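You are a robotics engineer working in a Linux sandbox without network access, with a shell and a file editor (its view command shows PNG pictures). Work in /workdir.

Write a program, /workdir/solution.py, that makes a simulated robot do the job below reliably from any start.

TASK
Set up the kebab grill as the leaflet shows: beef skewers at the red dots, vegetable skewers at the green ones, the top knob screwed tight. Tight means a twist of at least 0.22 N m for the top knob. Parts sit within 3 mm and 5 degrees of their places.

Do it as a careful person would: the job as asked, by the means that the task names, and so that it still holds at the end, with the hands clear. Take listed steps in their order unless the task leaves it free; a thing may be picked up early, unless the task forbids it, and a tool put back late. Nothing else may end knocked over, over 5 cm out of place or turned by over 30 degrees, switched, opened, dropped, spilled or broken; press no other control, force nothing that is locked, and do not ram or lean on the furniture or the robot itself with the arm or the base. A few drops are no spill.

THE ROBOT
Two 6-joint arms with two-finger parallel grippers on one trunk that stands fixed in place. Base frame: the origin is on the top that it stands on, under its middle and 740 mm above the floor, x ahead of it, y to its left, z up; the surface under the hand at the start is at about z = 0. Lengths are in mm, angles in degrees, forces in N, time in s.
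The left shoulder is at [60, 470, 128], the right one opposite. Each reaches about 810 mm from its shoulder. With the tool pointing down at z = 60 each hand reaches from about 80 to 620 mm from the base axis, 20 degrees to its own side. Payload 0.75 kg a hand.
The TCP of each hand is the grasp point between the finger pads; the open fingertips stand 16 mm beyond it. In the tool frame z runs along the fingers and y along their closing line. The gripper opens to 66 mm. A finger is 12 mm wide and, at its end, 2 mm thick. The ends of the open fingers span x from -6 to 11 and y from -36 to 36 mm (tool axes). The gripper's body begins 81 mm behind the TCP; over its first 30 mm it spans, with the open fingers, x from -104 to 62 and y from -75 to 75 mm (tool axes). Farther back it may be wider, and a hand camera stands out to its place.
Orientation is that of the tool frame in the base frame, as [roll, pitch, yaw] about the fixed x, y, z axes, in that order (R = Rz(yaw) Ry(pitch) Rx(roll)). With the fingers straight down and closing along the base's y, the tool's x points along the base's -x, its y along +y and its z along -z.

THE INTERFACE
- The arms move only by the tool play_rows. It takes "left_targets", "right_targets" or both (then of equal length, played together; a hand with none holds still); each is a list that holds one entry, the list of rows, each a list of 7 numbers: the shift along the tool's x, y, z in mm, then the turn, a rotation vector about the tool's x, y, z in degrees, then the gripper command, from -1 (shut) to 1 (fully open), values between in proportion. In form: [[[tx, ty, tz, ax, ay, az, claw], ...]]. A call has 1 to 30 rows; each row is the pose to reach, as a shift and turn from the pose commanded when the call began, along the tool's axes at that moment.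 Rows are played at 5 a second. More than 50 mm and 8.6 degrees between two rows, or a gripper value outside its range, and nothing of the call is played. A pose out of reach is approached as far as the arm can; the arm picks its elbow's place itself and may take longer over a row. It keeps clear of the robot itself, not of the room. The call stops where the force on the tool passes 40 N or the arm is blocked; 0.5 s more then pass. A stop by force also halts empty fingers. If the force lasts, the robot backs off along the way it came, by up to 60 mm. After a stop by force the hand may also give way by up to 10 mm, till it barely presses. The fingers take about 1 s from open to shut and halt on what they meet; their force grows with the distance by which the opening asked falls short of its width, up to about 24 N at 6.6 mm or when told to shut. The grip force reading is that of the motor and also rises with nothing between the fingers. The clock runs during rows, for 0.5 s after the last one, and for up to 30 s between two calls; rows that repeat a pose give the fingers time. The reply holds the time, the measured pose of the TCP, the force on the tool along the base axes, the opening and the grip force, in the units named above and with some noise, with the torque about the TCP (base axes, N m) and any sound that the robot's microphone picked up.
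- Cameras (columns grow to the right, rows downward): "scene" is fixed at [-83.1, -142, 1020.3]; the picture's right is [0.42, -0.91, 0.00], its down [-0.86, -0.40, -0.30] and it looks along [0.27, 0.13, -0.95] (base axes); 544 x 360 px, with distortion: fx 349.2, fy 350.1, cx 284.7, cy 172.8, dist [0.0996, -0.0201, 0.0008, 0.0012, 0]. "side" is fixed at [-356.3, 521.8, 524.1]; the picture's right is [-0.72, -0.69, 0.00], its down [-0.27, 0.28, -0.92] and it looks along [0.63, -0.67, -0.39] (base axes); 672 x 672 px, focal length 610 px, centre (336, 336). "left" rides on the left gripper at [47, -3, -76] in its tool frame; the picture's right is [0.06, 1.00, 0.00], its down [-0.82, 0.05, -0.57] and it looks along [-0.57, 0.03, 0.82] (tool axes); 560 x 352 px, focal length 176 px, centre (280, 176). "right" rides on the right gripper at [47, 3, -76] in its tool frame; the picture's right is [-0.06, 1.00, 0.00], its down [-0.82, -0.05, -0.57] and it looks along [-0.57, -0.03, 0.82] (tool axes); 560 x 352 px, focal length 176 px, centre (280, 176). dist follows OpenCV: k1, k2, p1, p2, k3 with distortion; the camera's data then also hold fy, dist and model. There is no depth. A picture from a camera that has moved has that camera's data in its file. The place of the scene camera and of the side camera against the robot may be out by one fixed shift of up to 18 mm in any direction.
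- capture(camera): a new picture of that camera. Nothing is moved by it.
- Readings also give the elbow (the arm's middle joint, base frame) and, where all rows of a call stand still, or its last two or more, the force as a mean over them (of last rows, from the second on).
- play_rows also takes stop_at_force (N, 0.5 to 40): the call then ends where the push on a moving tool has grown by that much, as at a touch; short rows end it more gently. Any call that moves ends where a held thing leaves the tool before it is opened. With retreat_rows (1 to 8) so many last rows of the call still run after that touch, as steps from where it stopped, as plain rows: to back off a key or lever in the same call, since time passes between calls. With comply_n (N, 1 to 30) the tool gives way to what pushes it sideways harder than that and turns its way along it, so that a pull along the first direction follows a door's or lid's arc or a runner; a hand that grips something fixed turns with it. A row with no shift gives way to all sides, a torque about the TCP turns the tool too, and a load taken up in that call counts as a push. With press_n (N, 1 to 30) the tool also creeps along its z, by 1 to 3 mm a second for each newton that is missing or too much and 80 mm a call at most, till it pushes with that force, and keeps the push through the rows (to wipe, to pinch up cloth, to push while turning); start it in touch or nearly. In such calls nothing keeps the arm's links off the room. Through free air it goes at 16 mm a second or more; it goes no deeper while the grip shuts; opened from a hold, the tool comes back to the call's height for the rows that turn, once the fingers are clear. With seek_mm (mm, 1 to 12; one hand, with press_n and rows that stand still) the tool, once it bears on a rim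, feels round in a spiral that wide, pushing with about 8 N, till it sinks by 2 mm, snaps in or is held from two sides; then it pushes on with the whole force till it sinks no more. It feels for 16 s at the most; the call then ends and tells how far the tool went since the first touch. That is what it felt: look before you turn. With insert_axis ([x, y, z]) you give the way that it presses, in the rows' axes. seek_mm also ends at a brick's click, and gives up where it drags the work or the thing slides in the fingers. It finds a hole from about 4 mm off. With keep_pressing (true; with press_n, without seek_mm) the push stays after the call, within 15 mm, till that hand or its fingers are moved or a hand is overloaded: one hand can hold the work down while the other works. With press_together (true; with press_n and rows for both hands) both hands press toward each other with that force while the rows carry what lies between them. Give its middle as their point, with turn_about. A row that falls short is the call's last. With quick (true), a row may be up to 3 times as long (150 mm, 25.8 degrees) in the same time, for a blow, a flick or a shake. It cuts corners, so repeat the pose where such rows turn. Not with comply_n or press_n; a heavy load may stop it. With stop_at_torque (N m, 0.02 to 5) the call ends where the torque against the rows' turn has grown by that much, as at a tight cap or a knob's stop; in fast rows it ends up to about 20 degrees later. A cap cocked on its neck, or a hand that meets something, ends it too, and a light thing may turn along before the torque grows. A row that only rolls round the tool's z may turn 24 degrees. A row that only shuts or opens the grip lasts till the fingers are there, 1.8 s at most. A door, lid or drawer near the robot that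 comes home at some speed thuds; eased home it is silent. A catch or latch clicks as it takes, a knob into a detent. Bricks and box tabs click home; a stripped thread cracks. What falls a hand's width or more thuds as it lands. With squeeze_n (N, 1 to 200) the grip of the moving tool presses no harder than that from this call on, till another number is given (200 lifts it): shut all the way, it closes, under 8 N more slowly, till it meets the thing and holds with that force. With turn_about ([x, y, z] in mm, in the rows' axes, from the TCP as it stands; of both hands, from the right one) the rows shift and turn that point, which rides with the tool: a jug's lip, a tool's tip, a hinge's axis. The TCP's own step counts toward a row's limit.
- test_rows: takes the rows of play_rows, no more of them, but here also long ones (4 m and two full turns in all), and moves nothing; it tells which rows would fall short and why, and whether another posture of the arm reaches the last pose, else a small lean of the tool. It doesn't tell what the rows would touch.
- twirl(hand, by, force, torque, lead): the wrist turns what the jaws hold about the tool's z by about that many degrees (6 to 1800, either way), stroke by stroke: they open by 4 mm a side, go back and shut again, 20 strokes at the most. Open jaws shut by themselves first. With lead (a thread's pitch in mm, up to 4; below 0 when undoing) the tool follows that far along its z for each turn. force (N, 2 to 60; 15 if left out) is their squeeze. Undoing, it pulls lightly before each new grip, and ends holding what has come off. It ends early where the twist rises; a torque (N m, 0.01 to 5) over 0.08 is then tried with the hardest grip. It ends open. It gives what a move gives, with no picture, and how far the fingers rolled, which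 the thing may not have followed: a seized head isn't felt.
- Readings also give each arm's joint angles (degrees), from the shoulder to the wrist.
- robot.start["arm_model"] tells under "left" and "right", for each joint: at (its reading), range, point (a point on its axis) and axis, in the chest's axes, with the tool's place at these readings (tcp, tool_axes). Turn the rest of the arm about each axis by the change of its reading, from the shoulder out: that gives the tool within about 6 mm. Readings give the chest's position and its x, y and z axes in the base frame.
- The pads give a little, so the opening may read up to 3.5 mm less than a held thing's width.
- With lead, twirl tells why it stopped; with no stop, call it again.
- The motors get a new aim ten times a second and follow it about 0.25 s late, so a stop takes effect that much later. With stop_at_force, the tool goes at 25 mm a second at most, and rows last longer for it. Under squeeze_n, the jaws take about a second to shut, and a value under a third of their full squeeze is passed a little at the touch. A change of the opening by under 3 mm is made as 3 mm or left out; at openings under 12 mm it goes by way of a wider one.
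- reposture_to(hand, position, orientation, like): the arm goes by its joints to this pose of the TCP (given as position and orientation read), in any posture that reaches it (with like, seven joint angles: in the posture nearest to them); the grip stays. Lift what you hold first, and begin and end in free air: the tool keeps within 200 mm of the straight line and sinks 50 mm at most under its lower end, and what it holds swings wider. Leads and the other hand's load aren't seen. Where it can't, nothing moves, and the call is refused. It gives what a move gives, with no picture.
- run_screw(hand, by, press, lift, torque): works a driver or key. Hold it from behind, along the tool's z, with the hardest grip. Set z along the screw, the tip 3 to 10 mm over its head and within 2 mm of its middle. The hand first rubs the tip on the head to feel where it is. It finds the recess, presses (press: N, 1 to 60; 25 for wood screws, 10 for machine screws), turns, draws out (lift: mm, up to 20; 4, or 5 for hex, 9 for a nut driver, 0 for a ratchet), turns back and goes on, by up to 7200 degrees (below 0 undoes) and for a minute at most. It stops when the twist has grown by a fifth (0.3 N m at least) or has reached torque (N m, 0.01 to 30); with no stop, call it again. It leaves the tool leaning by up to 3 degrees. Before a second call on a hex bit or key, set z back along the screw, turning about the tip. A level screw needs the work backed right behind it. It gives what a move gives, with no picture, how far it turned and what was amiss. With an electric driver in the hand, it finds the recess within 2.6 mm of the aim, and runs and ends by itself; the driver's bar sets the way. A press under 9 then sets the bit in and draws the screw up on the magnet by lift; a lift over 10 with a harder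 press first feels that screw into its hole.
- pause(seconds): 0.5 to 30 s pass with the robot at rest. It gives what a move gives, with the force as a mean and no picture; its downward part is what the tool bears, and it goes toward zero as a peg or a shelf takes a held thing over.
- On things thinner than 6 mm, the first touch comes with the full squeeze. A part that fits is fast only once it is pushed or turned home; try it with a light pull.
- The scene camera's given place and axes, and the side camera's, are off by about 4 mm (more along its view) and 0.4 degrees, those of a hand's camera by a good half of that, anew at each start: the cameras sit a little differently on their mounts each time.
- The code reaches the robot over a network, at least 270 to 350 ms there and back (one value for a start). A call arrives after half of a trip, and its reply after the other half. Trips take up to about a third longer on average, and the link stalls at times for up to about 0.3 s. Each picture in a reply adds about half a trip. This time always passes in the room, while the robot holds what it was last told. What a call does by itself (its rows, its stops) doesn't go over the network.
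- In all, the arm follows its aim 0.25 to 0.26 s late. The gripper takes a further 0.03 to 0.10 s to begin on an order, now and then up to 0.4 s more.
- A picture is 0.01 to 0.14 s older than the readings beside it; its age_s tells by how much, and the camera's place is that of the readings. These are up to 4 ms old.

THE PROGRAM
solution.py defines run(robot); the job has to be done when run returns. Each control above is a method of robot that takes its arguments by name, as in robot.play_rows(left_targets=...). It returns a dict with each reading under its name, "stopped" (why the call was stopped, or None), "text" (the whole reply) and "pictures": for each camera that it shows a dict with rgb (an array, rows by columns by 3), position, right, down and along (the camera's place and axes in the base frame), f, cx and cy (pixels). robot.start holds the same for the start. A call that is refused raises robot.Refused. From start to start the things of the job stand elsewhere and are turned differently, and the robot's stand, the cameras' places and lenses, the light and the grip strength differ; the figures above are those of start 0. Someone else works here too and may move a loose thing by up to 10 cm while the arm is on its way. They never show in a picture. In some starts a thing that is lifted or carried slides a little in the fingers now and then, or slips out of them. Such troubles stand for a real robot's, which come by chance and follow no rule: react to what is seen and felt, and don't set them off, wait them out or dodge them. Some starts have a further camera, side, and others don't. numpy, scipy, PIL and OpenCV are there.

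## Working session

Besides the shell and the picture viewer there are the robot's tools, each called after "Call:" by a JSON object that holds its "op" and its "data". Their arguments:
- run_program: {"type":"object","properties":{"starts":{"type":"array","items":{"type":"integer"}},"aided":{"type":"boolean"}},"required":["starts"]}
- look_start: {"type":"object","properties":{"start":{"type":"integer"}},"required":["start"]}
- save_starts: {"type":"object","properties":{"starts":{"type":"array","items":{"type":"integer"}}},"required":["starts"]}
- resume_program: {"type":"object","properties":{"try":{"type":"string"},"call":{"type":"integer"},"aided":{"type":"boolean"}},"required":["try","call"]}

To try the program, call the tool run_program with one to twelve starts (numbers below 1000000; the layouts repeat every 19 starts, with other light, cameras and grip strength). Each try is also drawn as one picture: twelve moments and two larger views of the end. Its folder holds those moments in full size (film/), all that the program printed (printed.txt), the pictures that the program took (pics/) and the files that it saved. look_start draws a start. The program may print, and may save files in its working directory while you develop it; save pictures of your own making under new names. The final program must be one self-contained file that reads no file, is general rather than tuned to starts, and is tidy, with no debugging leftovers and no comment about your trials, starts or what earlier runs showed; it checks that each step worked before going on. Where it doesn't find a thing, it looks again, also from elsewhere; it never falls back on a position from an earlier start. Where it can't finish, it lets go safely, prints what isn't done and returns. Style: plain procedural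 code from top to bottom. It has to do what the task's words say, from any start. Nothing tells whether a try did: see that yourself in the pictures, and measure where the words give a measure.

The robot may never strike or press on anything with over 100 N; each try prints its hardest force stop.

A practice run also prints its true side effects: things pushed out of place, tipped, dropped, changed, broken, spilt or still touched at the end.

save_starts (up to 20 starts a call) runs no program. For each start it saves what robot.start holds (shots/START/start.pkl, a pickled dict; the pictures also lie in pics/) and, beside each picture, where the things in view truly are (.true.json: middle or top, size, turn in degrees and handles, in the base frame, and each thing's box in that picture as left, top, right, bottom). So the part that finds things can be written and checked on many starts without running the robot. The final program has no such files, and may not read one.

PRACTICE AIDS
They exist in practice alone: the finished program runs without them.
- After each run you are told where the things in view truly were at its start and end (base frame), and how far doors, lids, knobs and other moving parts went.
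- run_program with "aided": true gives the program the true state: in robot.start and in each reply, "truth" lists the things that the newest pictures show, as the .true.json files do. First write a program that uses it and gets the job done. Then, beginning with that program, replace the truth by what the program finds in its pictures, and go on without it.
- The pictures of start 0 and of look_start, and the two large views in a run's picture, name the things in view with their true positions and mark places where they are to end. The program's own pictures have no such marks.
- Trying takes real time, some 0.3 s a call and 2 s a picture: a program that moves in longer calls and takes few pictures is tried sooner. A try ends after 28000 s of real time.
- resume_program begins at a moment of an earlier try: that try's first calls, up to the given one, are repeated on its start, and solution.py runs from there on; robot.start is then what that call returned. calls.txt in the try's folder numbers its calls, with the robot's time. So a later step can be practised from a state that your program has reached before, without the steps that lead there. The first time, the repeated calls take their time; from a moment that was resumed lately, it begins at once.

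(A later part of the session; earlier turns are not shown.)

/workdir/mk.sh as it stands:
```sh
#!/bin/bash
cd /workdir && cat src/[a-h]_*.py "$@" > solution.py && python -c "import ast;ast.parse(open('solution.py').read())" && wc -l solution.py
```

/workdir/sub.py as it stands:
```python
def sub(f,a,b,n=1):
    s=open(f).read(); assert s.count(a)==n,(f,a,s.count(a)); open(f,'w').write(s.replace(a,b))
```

```bash
cd /workdir && sed -n 431,840p src/h_work.py; cat src/x_dev.py src/y_full.py src/y_scen2.py
```

```text
        find_base(h)
        if not on_seat(part, place):
            trouble("the base has been moved")
        return True
    return sits_well(part, place) or part["touches"] > 2 and (on_seat(part, place) or z < SEATS[kind][3])


def take(h, part, G):
    """Goes to the part and grips it, the star anew till it is held by the flats of its hub; gives the grasp."""
    for a in rad([0, 15, -15]):
        turned = frame(R=turn(2, a)) @ G
        approach(h, part, turned)
        T = part["T"]
        grip(h, part, turned)
        if part["kind"] != "star" or arms[h]["opening"] < HUB_FLATS or a < 0:
            return turned
        release(h, part)
        part["T"] = T
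        mark_part(part)


def mount(h, part, G, place):
    """Takes the part and sets it in its place; where it doesn't sit well, grips it again and presses it home."""
    kind, G = part["kind"], take(h, part, G)
    if on_seat(part, place):
        seat = frame(seat_of(kind, place)[:3, 3], part["T"][:3, :3])
    else:
        lift(h, part)
        seat = insert(h, part, place)
    for attempt in range(4):
        if leave(h, part, place, seat):
            note_placed(part, place)
            return
        if attempt < 3:
            grip(h, part, G)
            if not push_home(h, part, seat, -7):
                break
    trouble("the %s doesn't stay in its place" % kind)


def look_at_top():
    """Pictures of the top of the grill from two sides."""
    views = look_round(apply(grill["T"], [0, 0, 240]), 66, (110, 260))
    if not views:
        trouble("there is no way to look at the top of the grill")
    if not all(fit_base(view, 0.8, False) for view in views):
        find_base(views[-1]["hand"])
    return views


def sight_handles(views, reach):
    """Notes how the skewers on the grill lean; gives those whose handles were seen."""
    seen = []
    for part in set_skewers():
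        T, share = locate(views, part["kind"], frame(seat_of(part["kind"], part["place"])[:3, 3]), reach, 0.5)
        log("handle", part["place"], share, apply(frame(R=turn(2, -part["place"] * np.pi / 3)) @ inv(seat_of(part["kind"], part["place"])), T[:3, 3]))
        if share > 0.5:
            part["T"] = T
            seen.append(part)
    return seen


def handles_ready():
    """Whether the skewers lean as the star needs it; the first one that doesn't counts as loose again."""
    if len(sight_handles(look_at_top(), 10)) < 6:
        sight_handles(look_at_top(), 10)
    for part in set_skewers():
        if not sits_well(part, part["place"]) and part["touches"] < 6:
            note_loose(part)
            return False
    return True


def check_rings(star):
    """Looks whether the star is down with a handle in each of its rings; if not, it counts as loose again."""
    views = look_at_top()
    T, share = locate(views, "star", above_seat("star", star_at(0)), 3, 4.0)
    star.update(T=T if share > 0.5 else star["T"], checked=True)
    rings = apply(star["T"], polar(PEGS, AZIMUTHS[::6]))
    apart = [norm((rings - part["T"][:3, 3])[:, :2], axis=1).min() for part in sight_handles(views, 16)]
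    log("rings", share, apply(inv(star_at(0)), T[:3, 3]), deg(star_turn(star)), np.array(apart), deg(best_turn()))
    if star["touches"] < 6 and (not on_seat(star, None) or max(apart, default=0) > 11):
        note_loose(star)
        trouble("a handle has missed its ring")


def star_at(a):
    return seat_of("star", None) @ frame(R=turn(2, a))


def star_turn(star):
    return wrap(bearing((inv(grill["T"]) @ star["T"])[:3, 0]), np.pi / 3)


def best_turn():
    """The turn of the star at which it holds the skewers most upright."""
    return STAR_TURN * np.clip(leans() / 2, -1, 1).mean()


def star_is_true(star):
    return abs(star_turn(star) - best_turn()) < rad(1.2 + 0.2 * star["touches"]) or star["touches"] > 7


def true_star(star):
    """Turns the star by one of its rings, caged between the fingers."""
    ends, back = (star_at(star_turn(star)), star_at(best_turn())), frame([0, 0, -BACK])
    G = np.vstack([grasp_pose("ring", rad(tilt), roll, np.pi - roll + rad([0, -20, 20])) for tilt in GRASPS["ring"][4] for roll in (0, np.pi)])
    G = (frame(R=turn(2, AZIMUTHS[::6])) @ frame([PEGS, 0, 0]) @ G[:, None]).reshape(-1, 4, 4)
    room = np.array([np.min([room_to_set(h, GRASPS["ring"][2:4], T @ G, 0, [star["name"]]) for T in ends], 0) for h in HANDS])
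    i, k = np.unravel_index(np.argmax(np.minimum(room, 13) - np.linspace(0, 3, len(G))), room.shape)
    h, G = HANDS[i], G[k]
    log("TRUE", h, room[i, k], deg(np.arccos(-G[2, 2])), deg(star_turn(star)), deg(best_turn()))
    star["touches"] += 1
    park(OTHER[h])
    set_grip(h, 43)
    if room[i, k] < 3 or not travel(h, ik(h, ends[0] @ G @ back)):
        trouble("there is no way to the star's rings")
    bot["busy"] = h, star
    glide(h, ends[0] @ G, 0.3)
    set_grip(h, 26, 2)
    glide(h, ends[1] @ G, 0.1)
    settle(h, (0, 0, 10), 0.7, 3)
    log("caged", miss_at(h, (0, 0, 10)), arms[h]["opening"])
    set_grip(h, 43, 2)
    glide(h, ends[1] @ G @ back, 0.3)
    star.update(T=ends[1], checked=False)


# ---------------------------------------------------------------- screwing the knob down

PITCH, TIGHT = 1.25, 0.33


def knob_poses(G, a, z):
    return seat_of("knob", None) @ frame(polar(0, a, z), turn(2, a)) @ G


def stroke_lengths(h, G, skip):
    """By how many steps the arm can turn the knob clockwise from each of the azimuths."""
    T = knob_poses(G, AZIMUTHS, 0)
    q = ik(h, T)
    fits = (room_for(h, np.stack([T, raised(T, -10)]), 48, skip).min(0) > 9) & (np.abs(q - np.roll(q, 1, 0)).max(1) < 0.6)
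    return [max(int(np.argmin(np.r_[np.roll(fits[::-1], k + 1)[:30], False])) - 1, 0) for k in range(len(fits))]


def knob_height(h, z):
    """The knob's height over its seat in a new picture, or None if it isn't seen near that height."""
    seat = seat_of("knob", None)
    T, share = locate([look(h)], "knob", np.array([raised(seat, z + dz) for dz in (0, -3, 3)]), 2, 2.0)
    log("knob at", share, apply(inv(seat), T[:3, 3]))
    return T[2, 3] - seat[2, 3] if share > 0.42 else None


def tighten(h, part, G, high, z):
    """Turns the knob on in small steps, reading the twist beyond that of the open hand; True once it is tight."""
    twists = []
    for k, a in enumerate(high - rad(np.arange(3, 49, 3))):
        if k == 3:
            set_grip(h, 0)
            check_hold(h, part)
        play(h, [ik(h, knob_poses(G, a, z))] * 3)
        twists.append(bot["reply"][h + "_moment"][2])
        net = np.array(twists[3:]) - np.median(twists[:3])
        log("  twist", 100 * np.array(twists[-1:]), 100 * net[-1:], arms[h]["opening"])
        if len(net) > 1 and net[-2:].min() > TIGHT:
            return True
    return np.median(net[-6:]) > 0.25


def screw_down(part):
    """Turns the knob down the stud, stroke by stroke, till it is tight."""
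    ways = [(h, grasp_pose("knob", rad(tilt), 0)) for h in HANDS for tilt in (20, 28)]
    lengths = np.array([stroke_lengths(h, G, [part["name"]]) for h, G in ways])
    i, k = np.unravel_index(np.argmax(lengths - np.array([0, 2, 0, 2])[:, None]), lengths.shape)
    (h, G), high, low = ways[i], AZIMUTHS[k], AZIMUTHS[k] - lengths[i, k] * AZIMUTHS[1]
    a, z, drop = (high + low) / 2, part["T"][2, 3] - seat_of("knob", None)[2, 3], PITCH * (high - low) / (2 * np.pi)
    log("range", deg(low), deg(high), z, i)
    bot["busy"] = h, part
    park(OTHER[h])
    set_grip(h, 52)
    if high - low < rad(50) or not travel(h, ik(h, knob_poses(G, a, z) @ frame([0, 0, -BACK]))):
        trouble("there is no way back to the knob")
    z = knob_height(h, z)
    if z is None:
        trouble("the knob isn't on the stud")
    glide(h, knob_poses(G, a, z), 0.3)
    stiff = False
    for stroke in range(int(14 * PITCH / drop)):
        follow(h, ik(h, knob_poses(G, np.linspace(a, high, 60), z)), 1.15)
        settle(h, (0, 0, 8), 1.5, 2)
        seen = knob_height(h, z) if stiff or stroke % 4 == 3 else None
        z = z if seen is None else (z + seen) / 2
        if stiff and tighten(h, part, G, high, z):
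            break
        if not stiff:
            set_grip(h, 0)
            check_hold(h, part)
        start = high - stiff * rad(48)
        stiff = follow(h, ik(h, knob_poses(G, np.linspace(start, low, 60), np.linspace(z, z - drop, 60))), 1.0, stop_at_torque=0.2)
        a = low + wrap(bearing((inv(knob_poses(G, low, 0) @ inv(G)) @ arms[h]["T"] @ inv(G))[:3, 0]) - (high - low) / 2) + (high - low) / 2
        z = max(z - drop * (high - a) / (high - low), -10)
        log("stroke", stroke, stiff, deg(a), z, apply(inv(seat_of("knob", None)), apply(arms[h]["T"], inv(G)[:3, 3])), bot["reply"][h + "_force"], 100 * np.array(bot["reply"][h + "_moment"]), arms[h]["opening"])
        set_grip(h, 46)
        if stiff:
            renew_aim(h)
    else:
        trouble("the knob doesn't get tight")
    set_grip(h, 50, 2)
    glide(h, fk(h, arms[h]["goal"]) @ frame([0, 0, -BACK]), 0.3)
    if z > -3.5:
        trouble("the knob is stuck high on the stud")
    part["tight"] = True


# ---------------------------------------------------------------- after a trouble

def rests_at(part, spots, tilt):
    """The poses, turned every way, at which the held part touches the table at the spots when it is tilted about the closing line."""
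    kind = part["kind"]
    R = Rotation.from_rotvec(tilt * unit(part["grasp"][:3, 1] * [1, 1, 0])).as_matrix()
    height = max(min(r, 14 if kind in SKEWERS else r) * abs(np.sin(tilt)) - foot * np.cos(tilt) for r, foot, _ in SHAPES[kind])
    rest = frame(UP * (grill["T"][2, 3] + height + 1) - R[:, 2] * [1, 1, 0] * SHAPES[kind][-1][2] / 2, R)
    return (frame(spots)[:, None] @ frame(R=turn(2, AZIMUTHS[::2])) @ rest).reshape(-1, 4, 4)


def room_to_return(kind, seats):
    """The room that a hand would have to take a lying part from these poses in its usual way."""
    grasps = [grasp_pose(kind, rad(max(GRASPS[kind][4])), roll, bearing(-seats[0, 2, :3])) for roll in (0, np.pi)]
    return np.max([room_to_set(h, GRASPS[kind][2:4], seats @ G, LIFT) for h in HANDS for G in grasps], 0)


def put_down(h, part):
    """Puts the held part on a free piece of the table, as upright as the arm can; a long one that can't stand is laid down."""
    kind, G = part["kind"], part["grasp"]
    spots = GRID[::8, ::8].reshape(-1, 3)
    spots = spots[(spots[:, 0] > 100) & (spots[:, 0] < 460) & (np.abs(spots[:, 1]) < 320)]
    worth = np.minimum(gap_to_posts(spots[:, None] + 5 * UP, 0, np.vstack(list(posts.values()))), size_of(kind) + 55) - 0.05 * np.abs(spots[:, 1])
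    worth += dice.uniform(0, 12, len(spots)) - 0.4 * np.maximum(norm(spots - SHOULDER[h], axis=1) - 540, 0)
    spots = spots[np.argsort(-worth)]
    tilts = [90, -90] if kind in SKEWERS else [0, 90, -90] if kind == "guard" else [0, 20, -20, 40, -40, 60, -60, 90, -90]
    for some, tilt in [(some, tilt) for some in (spots[:14], spots[14:260:5]) for tilt in rad(tilts)]:
        seats = rests_at(part, some, tilt)
        seats = seats[np.minimum(room_to_set(h, part["jaws"], seats @ G, 50), clearance(h, ik(h, raised(seats @ G, 20)))) > 7]
        if len(seats):
            again = np.minimum(room_to_return(kind, seats), 12) if abs(tilt) > 1.5 else np.zeros(len(seats))
            seats = seats[again > again.max() - 2]
            seat = seats[bring(h, part, seats, 50)]
            log("PUT DOWN", part["name"], deg(tilt), seat[:3, 3], again.max())
            sink(h, part, seat, 0)
            return release(h, part)
    trouble("there is no room to put the %s down" % kind)


def free_hand(h, part):
    """Puts down what the hand still holds, and takes both hands away; gives the pose at which the part was last had."""
    arm = arms[h]
    posts.pop("sweep", None)
    beware()
    last = held_pose(h, part) if len(arm["load"]) else part["T"]
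    if len(arm["load"]) and holding(h, part):
        lift(h, part)
        park(OTHER[h])
        put_down(h, part)
        last = part["T"]
    arm["load"] = NOTHING
    posts.pop(part["name"], None)
    (width, spare), part["jaws"] = part["jaws"], GRASPS[part["kind"]][2:4]
    if arm["opening"] < width + 6:
        set_grip(h, width + 0.75 * spare)
    for away in (lambda T: T @ frame([0, 0, -BACK]), lambda T: raised(T, 90)):
        T = fk(h, arm["goal"])
        gaps = clearance(h, line(h, T, away(T)))
        if gaps.min() > min(gaps[0], 8) - 3:
            glide(h, away(T))
    beware(on_table(last[:3, 3]), [130, 130, min(SHAPES[part["kind"]][-1][2] + 15, max(arm["T"][2, 3] - 40, 20))])
    for hand in (h, OTHER[h]):
        park(hand)
    beware()
    return last


def recover(h, part):
    """Frees the hand and finds the part again, which may have been moved, have fallen, or have slid into its place."""
    kind = part["kind"]
    note_loose(part)
    held = len(arms[h]["load"]) > 0
    last, B = free_hand(h, part), grill["T"]
    if norm((last - B)[:2, 3]) < RIM:
        find_base(h)
        last = grill["T"] @ inv(B) @ last
    if "slot" in part:
        beware(bot["rack"], [190, 190, 205])
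        note_rack([look("scene")] + look_round(bot["rack"][:3, 3] + 110 * UP, 130, (230, 400)), 140)
        beware()
        last = part["T"]
    if held:
        part["let go at"] = last
    lasts = [last] + [T for T in [part.get("let go at", last)] if norm((T - last)[:2, 3]) > 40]
    near = [k for k in free_places(kind) if any(norm((T - seat_of(kind, k))[:2, 3]) < 20 for T in lasts)]
    guesses = [part["T"][None]] * int(norm((last - part["T"])[:2, 3]) < 20 and not any(on_seat(part, k, 30) for k in near))
    find_again(part, [apply(T, [0, 0, SHAPES[kind][-1][2] / 2]) * [1, 1, 0] for T in lasts], guesses + [above_seat(kind, seat_of(kind, k)) for k in near])
    if norm((part["T"] - last)[:2, 3]) > 20 or not upright(part["T"]):
        part.pop("slot", None)
    x, y, z = apply(part["T"], PINCHES[kind][0][0] * UP)
    mark_clutter(x, 55 * (y > 310 and z < 50))
    if kind == "guard" and not upright(part["T"]):
        ends = part["T"], part["T"] @ frame([0, 0, SHAPES[kind][0][2]], turn(0, np.pi))
        part["T"] = max(ends, key=lambda T: choose_move([dict(part, T=T)], [None])[-1])
    for place in free_places(kind):
        if sits_well(part, place) or kind == "knob" and on_seat(dict(part, T=raised(part["T"], 5)), place):
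            note_placed(part, place)


def move_aside(part):
    """Takes a part in any way that it can be had, and puts it on a free piece of the table."""
    h, G = choose_pinch(part)
    bot["busy"] = h, part
    approach(h, part, G)
    grip(h, part, G)
    recover(h, part)


# ---------------------------------------------------------------- the job

STEPS = {"collar": [None], "guard": [None], "cup": range(6), SKEWERS[0]: (1, 3, 5), SKEWERS[1]: (0, 2, 4), "star": [None], "knob": [None]}


def the(kind):
    return next(p for p in parts if p["kind"] == kind)


def free_places(kind):
    return [k for k in STEPS[kind] if not any(p["kind"] == kind and p["placed"] and p["place"] == k for p in parts)]


def still_to_do():
    return [kind for kind in STEPS for _ in free_places(kind)] + ["tightening"] * (not any(p.get("tight") for p in parts))


def do_step(kind):
    """Sets one part of that kind, or brings one nearer to being set."""
    if kind == "tightening":
        return screw_down(the("knob"))
    loose, places = [p for p in parts if p["kind"] == kind and not p["placed"]], free_places(kind)
    if not loose:
        bot["busy"] = HANDS[0], add_part(kind, on_table([280, 0]))
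        trouble("a %s is still to be found" % kind)
    astray = [(p, k) for p in loose for k in places if norm((p["T"] - seat_of(kind, k))[:2, 3]) < 35]
    if kind == "star" and astray:
        return move_aside(loose[0])
    if kind == "star" and not handles_ready():
        return None
    if kind == "knob" and not the("star")["checked"]:
        return check_rings(the("star"))
    if kind == "knob" and not star_is_true(the("star")):
        return true_star(the("star"))
    place, part, h, G, room = choose_move([astray[0][0]], [astray[0][1]]) if astray else choose_move(loose, places)
    log("MOUNT", part["name"], place, h, room, deg(np.arccos(-G[2, 2])), "under" if G[2, 0] < 0 else "over", deg(ik(h, part["T"] @ G)))
    bot["busy"] = h, part
    return mount(h, part, G, place) if room > 2 else move_aside(part)


def assemble():
    """Does the leaflet's steps in their order, and recovers from a limited number of troubles."""
    troubles = 0
    for _ in range(90):
        if not still_to_do() or troubles > 20:
            return
        try:
            if bot["busy"]:
                recover(*bot["busy"])
            bot["busy"] = None
            do_step(still_to_do()[0])
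            bot["busy"] = None
        except (RuntimeError, ValueError) as why:
            print("Trying again:", why)
            log("TROUBLE", why)
            beware()
            troubles += 1
        checkpoint("trouble" if bot["busy"] else "step")


def finish():
    """Leaves both hands empty and clear; a part that can't be put on the table is lowered till it rests on something."""
    for _ in range(2):
        try:
            if bot["busy"]:
                free_hand(*bot["busy"])
            for h in HANDS:
                park(h)
            return
        except RuntimeError as why:
            print("While clearing up:", why)
        for h in [h for h in HANDS if len(arms[h]["load"])]:
            follow(h, line(h, arms[h]["T"], raised(arms[h]["T"], 10 - arms[h]["T"][2, 3])), 0.2, stop_at_force=12)
            set_grip(h, FULL, 3)
            arms[h]["load"] = NOTHING


def run(robot):
    wake(robot)
    try:
        stand_clear()
        survey()
        assemble()
    except Exception as why:
        print("Stopped:", why)
    finish()
    print("Not done: " + ", ".join(still_to_do()) if still_to_do() else "The grill is set up and its knob is tight.")
import pickle, time, traceback, base64
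LOG=[]; META=[]; COUNT={'calls':0,'pics':0}
np.set_printoptions(precision=1,suppress=True,linewidth=200)
def log(*a):
    if len(LOG)%10==0: open('log.txt','w').write('\n'.join(LOG)+'\n')
    LOG.append('%d %.0fs p%d '%(COUNT['calls'],bot['reply']['clock'],COUNT['pics'])+' '.join('%.2f'%x if isinstance(x,(float,np.floating)) else str(np.array(x)).replace('\n','') if isinstance(x,list) else str(x) for x in a))
class Spy:
    def __init__(s,r): s.r=r; s.start=r.start; s.Refused=r.Refused
    def __getattr__(s,n):
        def f(**k):
            COUNT['calls']+=1; COUNT['pics']+=n=='capture'
            o=getattr(s.r,n)(**k)
            if n!='capture':
                if o.get('stopped') or n not in('play_rows','pause','reposture_to'): log(n,'|',o.get('stopped'),'|',o['text'][:400] if n!='play_rows' else '')
                TRACE.append((COUNT['calls'],n,{a:b for a,b in o.items() if a not in('pictures','truth')}))
            else:
                TRUTH[COUNT['pics']]=o.get('truth')
                if COUNT['pics']==1: log('keys',str(list(o)))
            return o
        return f
TRACE=[]; TRUTH={}; STATES={}
_look=look
def look(camera):
    v=_look(camera); v['n']=COUNT['pics']; v['opening']=arms[camera]['opening'] if camera in HANDS else 0; META.append(v)
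    if len(META)>26: [META[-27].pop(k,None) for k in ('rgb','open','shades','slope')]
    return v
def checkpoint(tag):
    STATES[COUNT['calls']]=pickle.dumps(dict(arms={h:{k:x for k,x in a.items() if k!='blank'} for h,a in arms.items()},posts=posts,slabs=slabs,grill={k:x for k,x in grill.items()},parts=parts,count=COUNT,bot={k:x for k,x in bot.items() if k not in('robot','reply','first scene')})); log('CHECKPOINT',tag)
def restore(robot,d,n):
    O=pickle.load(open(d+'/out.pkl','rb')); S=pickle.loads(O['states'][n]); bot['robot']=robot; cv2.setNumThreads(1)
    for d,k in ((arms,'arms'),(posts,'posts'),(slabs,'slabs'),(grill,'grill'),(COUNT,'count')): d.clear(); d.update(S[k])
    for h in HANDS: arms[h]['blank']=O['arms'][h]['blank']
    bot.update(S['bot']); bot['first scene']=np.float32(O['first']); parts[:]=S['parts']; COUNT['pics']=0; call('pause',seconds=0.5)
def run(robot):
    t0=time.time()
    try: dev_main(Spy(robot))
    except Exception: LOG.append(traceback.format_exc()[-900:]); print(LOG[-1][-90:])
    finally:
        open('log.txt','w').write('\n'.join(LOG)+'\n')
        keep=[{k:x for k,x in v.items() if k not in('rgb','open','shades','scores','slope')} for v in META]
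        pickle.dump(dict(views=keep,arms=arms,grill=grill,parts=parts,posts=posts,trace=TRACE,truth=TRUTH,states=STATES,first=np.uint8(bot.get('first scene',0))),open('out.pkl','wb'))
        import resource; R=resource.getrusage(0); print('real %.0f cpu %.0f+%.0f MB %d'%(time.time()-t0,R.ru_utime,R.ru_stime,R.ru_maxrss/1000))
_leave=leave
def leave(h,part,place,seat):
    if part['kind']=='star' and foot_of(h,part,seat)[2]>4.5 and part['touches']<2:
        P=apply(grill['T'],np.vstack([polar(62,np.arange(6.),228),[[0,0,240]]]))
        for k in range(2):
            v=peer(OTHER[h],P,posts['mast'],(130,210),(-5,12) if k else (12,35))
            if v: v.update(kind='star',G1=part['grasp'],holder=arms[h]['T'],stall=True)
        park(OTHER[h])
    return _leave(h,part,place,seat)
def dev_main(robot):
    wake(robot)
    try:
        stand_clear(); survey(); log('survey',' '.join('%s%d,%d'%(p['name'][:2],*p['T'][:2,3]) for p in parts)); checkpoint('survey')
        assemble()
    except RuntimeError as why: log('STOP',why); print('Stopped:',why)
    finish(); look('scene')
    print("Not done: " + ", ".join(still_to_do()) if still_to_do() else "done")
import json,glob as _g
FAULT={}
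def which(robot):
    p=np.array(robot.start['pictures']['scene']['position'])
    for f in _g.glob('/workdir/shots/3*/pics/000_scene.json'):
        if norm(np.array(json.load(open(f))['position'])-p)<0.5: return int(f.split('/')[3])
    return -1
_lower=lower
def lower(h,part,seat):
    if part['kind']=='star' and FAULT.get('yaw'):
        a=FAULT.pop('yaw'); log('FAULT yaw',a); seat=seat@frame(R=turn(2,rad(a)))
    return _lower(h,part,seat)
_check=check_rings
def check_rings(star):
    _check(star)
    if FAULT.pop('rings',0): log('FAULT rings'); note_loose(star); trouble('forced')
_do=do_step
def do_step(kind):
    n=sum(p['placed'] for p in parts if p['kind'] in SKEWERS)
    if kind in SKEWERS and n in FAULT.get('rack',{}):
        D=FAULT['rack'].pop(n); R=bot['rack']; M=frame(R[:3,3]+[D[0],D[1],0],turn(2,rad(D[2])))@frame(-R[:3,3]); log('FAULT rack',str(D))
        bot['rack']=M@R; posts['rack']=np.array([[*p[:2], r, 0, top] for r, top in ((11, 38), (36, 9)) for p in apply(bot['rack'], RACK)])
        for p in parts:
            if 'slot' in p: p['T']=frame(apply(M,p['T'][:3,3])); mark_part(p)
    return _do(kind)
def dev_main(robot):
    FAULT.update({301:{'yaw':9},302:{'yaw':-9},303:{'rings':1},304:{'rack':{0:(40,50,15),3:(-30,60,0),5:(50,-20,0)}},305:{'yaw':13,'rack':{1:(-40,40,-20)}}}.get(which(robot),{}))
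    wake(robot); log('FAULTS',str(FAULT))
    try:
        stand_clear(); survey(); log('survey',' '.join('%s%d,%d'%(p['name'][:2],*p['T'][:2,3]) for p in parts)); checkpoint('survey')
        assemble()
    except RuntimeError as why: log('STOP',why); print('Stopped:',why)
    finish(); look('scene')
    print("Not done: " + ", ".join(still_to_do()) if still_to_do() else "done")
```

```bash
cd /workdir && cat dry.py | head -80; cat dig.py t74.py; (time timeout 550 python dry.py 3 7) 2>&1 | tail -40
```

```text
exec(open('t28.py').read().split("if __name__")[0])
OUT=[]
def log(*a):
    if a[0]=='MOUNT': OUT.append('%s:%s%d%s/%d'%(a[1][:2],a[3][0],round(a[5]),a[6][0],a[4]))
    if a[0]=='bring' and not a[1]: OUT.append('FREE')
    if a[0]=='TROUBLE': OUT.append('TROUBLE %s'%a[1]); raise Exception(a[1])
    if a[0]=='peer': OUT.append('(%.1f %d %.2f)'%(a[2],a[3],a[5]))
    if a[0] in('PINCH','PUT DOWN'): OUT.append(str(a))
    if a[0]=='range': OUT.append('range %d'%(a[2]-a[1]))
def checkpoint(t): pass
locate=lambda v,k,T,*a,**kw:(T.reshape(-1,4,4)[0],1.0)
measure_hold=lambda h,p,v:None
sight_skewer=lambda *a:None
fit_base=lambda v,s,t=0:True
holding=lambda h,p:True
sits_well=lambda p,k:on_seat(p,k)
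_fo=foot_of
foot_of=lambda h,p,s:np.maximum(_fo(h,p,s),[-99,-99,0])
_watch=watch
def watch(h,p):
    v=_watch(h,p)
    if v is None: OUT.append('(NONE)')
    return v
_sd=screw_down
def screw_down(p):
    try: _sd(p)
    except RuntimeError as e: OUT.append(str(e)[-12:]); p['tight']=True
if __name__=='__main__':
  for s in map(int,sys.argv[1:]):
    R=setup(s); OUT.clear(); t0=time.time()
    if not any(p['kind']=='star' for p in parts): add_part('star',frame([560,170,0]))
    try: assemble(); finish()
    except Exception as e:
        import traceback; OUT.append(traceback.format_exc()[-600:])
    print(s,' '.join(OUT),'sim %.0f cpu %.0fs'%(R.clock,time.time()-t0),flush=True)
import re,sys
for d in sys.argv[2:]:
    L=open(d+'/log.txt').read().split('MOUNT ')[1:]
    for b in L:
        if not re.search(sys.argv[1],b.split('\n')[0]): continue
        ls=b.split('\n'); w=ls[0].split('[')[0].split(); out='%s %s%s@%s %s%s%s/%s'%(d.split('start')[-1],w[0][:2],w[-6],w[-5][0],w[-4][0],w[-2][:2],w[-1][0],w[-3].split('.')[0])
        for l in ls[1:]:
            w=l.split()
            if len(w)<4: continue
            r=re.sub(r'\s+',' ',' '.join(w[3:])).replace('[ ','[').replace(' ]',']'); nums=re.findall(r'-?\d+\.?\d*',r)
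            if w[3]=='locate': out+=' L%s(%.0f)'%(nums[1][1:],sum(float(x)**2 for x in nums[2:4])**.5)
            elif w[3]=='hold': out+=' H%s[%s %s %s]'%(nums[0][1:],nums[1],nums[3],nums[5])
            elif w[3]=='side': out+=' %s S%s[%s z%s|%.0f %s q%s]'%(w[2],nums[0][1:],nums[1][:-1],nums[2][:-3],float(nums[3]),nums[4][:-1],nums[5][:-1])
            elif w[3]=='at': out+=' %.0f'%float(nums[3])
            elif w[3]=='wiggle': out+=' w%.0f'%float(nums[1])
            elif w[3]=='bring' and w[4]=='False': out+=' FREE'
            elif w[3]=='LEFT': out+=' | %s LEFT%s(%s %s %s)'%(w[2],nums[1][1:],*nums[2:5])+(' %s'%nums[5] if 'star' in r else '')
            elif w[3] in('TROUBLE','FIND','PINCH','PUT'): out+=' | '+w[2]+' '+r[:40]
        print(out)
# true end offsets against nominal places
from lib import *
for d in sys.argv[1:]:
    O=pickle.load(open(d+'/out.pkl','rb')); B=O['grill']['T']
    for label,n in (('end',max(O['truth'])),):
        tr=O['truth'][n]; b=[t for t in tr if 'base' in t['name']][0]; c=np.array(b['centre'][:2]); y0=rad(b['yaw']+90)
        fine=y0+wrap(bearing(B[:3,0])-y0,np.pi/3)
        out=[]; cups={}
        for t in tr:
            p=np.array(t['centre'][:2])-c
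            if 'cup' in t['name'] or 'skewer' in t['name']:
                k=int(np.round((bearing(p)-y0)/(np.pi/3)))%6; a=fine+k*np.pi/3
                r=(p@polar(1,a)[:2]-60,p@polar(1,a+np.pi/2)[:2])
                if 'cup' in t['name']: cups[k]=r
                else: out.append((k,t['name'][0],r,t['tilt']))
        st=[t for t in tr if 'star' in t['name']][0]
        print(d[-2:],'yawerr %.1f base %s'%(deg(fine-y0),(B[:2,3]-c).round(1)),'star',np.array(st['centre'][:2])-c,'%.1f'%deg(wrap(rad(st['yaw']+90)-fine,np.pi/3)),st['tilt'],'|',' '.join('%d%s(%.1f,%.1f)=%.1f/%d'%(k,n,*r,norm(r),tl) for k,n,r,tl in sorted(out)), '| cups max %.1f'%max(norm(r) for r in cups.values()),
          [ (t['name'][7:9],tuple(np.array(t['centre'][:2])-c),t['tilt']) for t in tr if 'heater' in t['name']].__repr__().replace('np.float64',''))
3 co:r46o/7 gu:r50o/21 cu:l25o/16 cu:l42o/20 cu:r25o/16 cu:r25o/16 cu:r25o/16 cu:r25o/16 be:l35u/18 (1.0 185 0.84) be:l25u/20 (1.0 235 0.61) be:l25u/20 (1.0 162 0.16) ve:l35u/11 (1.0 181 1.02) ve:l25u/19 (1.0 190 0.90) ve:l25u/27 (0.8 255 0.30) (1.0 164 0.64) (1.0 193 0.64) st:l30u/7 (1.0 149 0.64) (1.0 203 0.58) kn:r20o/12 range 119 't get tight sim 1284 cpu 47s
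7 co:r46o/7 gu:l50o/18 cu:l25o/16 cu:l25o/16 cu:l25o/16 cu:r25o/16 cu:r25o/16 cu:r25o/16 be:l25u/20 (1.0 166 0.75) be:l25u/18 (1.0 200 1.01) be:l25u/19 (1.0 274 0.32) ve:l25u/12 (1.0 196 0.92) ve:l25u/19 (1.0 178 0.84) ve:l25u/21 (NONE) (1.0 183 0.64) (1.0 246 0.52) st:l20u/13 (1.0 155 0.64) (1.0 216 0.51) kn:r28o/12 range 169 't get tight sim 1263 cpu 38s

real	1m25.569s
user	1m23.542s
sys	0m2.172s
```

```bash
cd /workdir && cp -r src bak/src_016 && cat >> dry.py <<'E'
    import resource; print('MB',resource.getrusage(0).ru_maxrss/1000)
E
python dry.py 5 2>&1 | tail -3; free -m; ./mk.sh src/x_dev.py src/y_scen2.py; grep -h "MB" runs/019_*/printed.txt
```

```text
5 co:r46o/7 gu:r50o/22 cu:l33o/10 cu:r33o/20 cu:r25o/16 cu:r25o/16 cu:r33o/24 cu:r25o/16 be:l35u/19 (1.0 185 0.90) be:l25u/20 (1.0 167 0.68) be:l25u/18 (1.0 208 0.20) ve:l35u/12 (1.0 187 0.97) ve:l25u/19 (1.0 182 0.88) ve:l25u/22 (1.0 204 0.20) (1.0 154 0.64) (1.0 224 0.33) st:l20o/10 (1.0 169 0.64) (1.0 178 0.64) kn:r20o/12 range 160 't get tight sim 1254 cpu 64s
MB 161.26
               total        used        free      shared  buff/cache   available
Mem:            3984         355        3421          13         449        3629
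Swap:              0           0           0
2338 solution.py
real 3332 cpu 79+4 MB 446
real 3027 cpu 73+4 MB 440
real 1263 cpu 106+4 MB 474
real 1250 cpu 102+6 MB 532
real 4153 cpu 115+5 MB 444
real 3569 cpu 112+4 MB 597
real 1185 cpu 75+3 MB 448
real 4032 cpu 123+4 MB 488
real 2873 cpu 68+4 MB 445
```

```bash
cd /workdir && python - <<'E'
from sub import sub
sub('src/x_dev.py',"""    if len(META)>26: [META[-27].pop(k,None) for k in ('rgb','open','shades','slope')]
""","""    if STATES: [m.pop(k,None) for m in META[:-6] for k in ('rgb','open','shades','slope')]
""")
E
./mk.sh src/x_dev.py src/y_scen2.py
(nohup bash -c 'for i in $(seq 1 400); do echo $(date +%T) $(free -m | awk "NR==2{print \$7}") $(ps -eo rss,cmd | grep -i python | grep -v grep | awk "{printf \"%d \", \$1/1000}"); sleep 15; done' > mem.txt 2>&1 &)
```

```text
2338 solution.py
```

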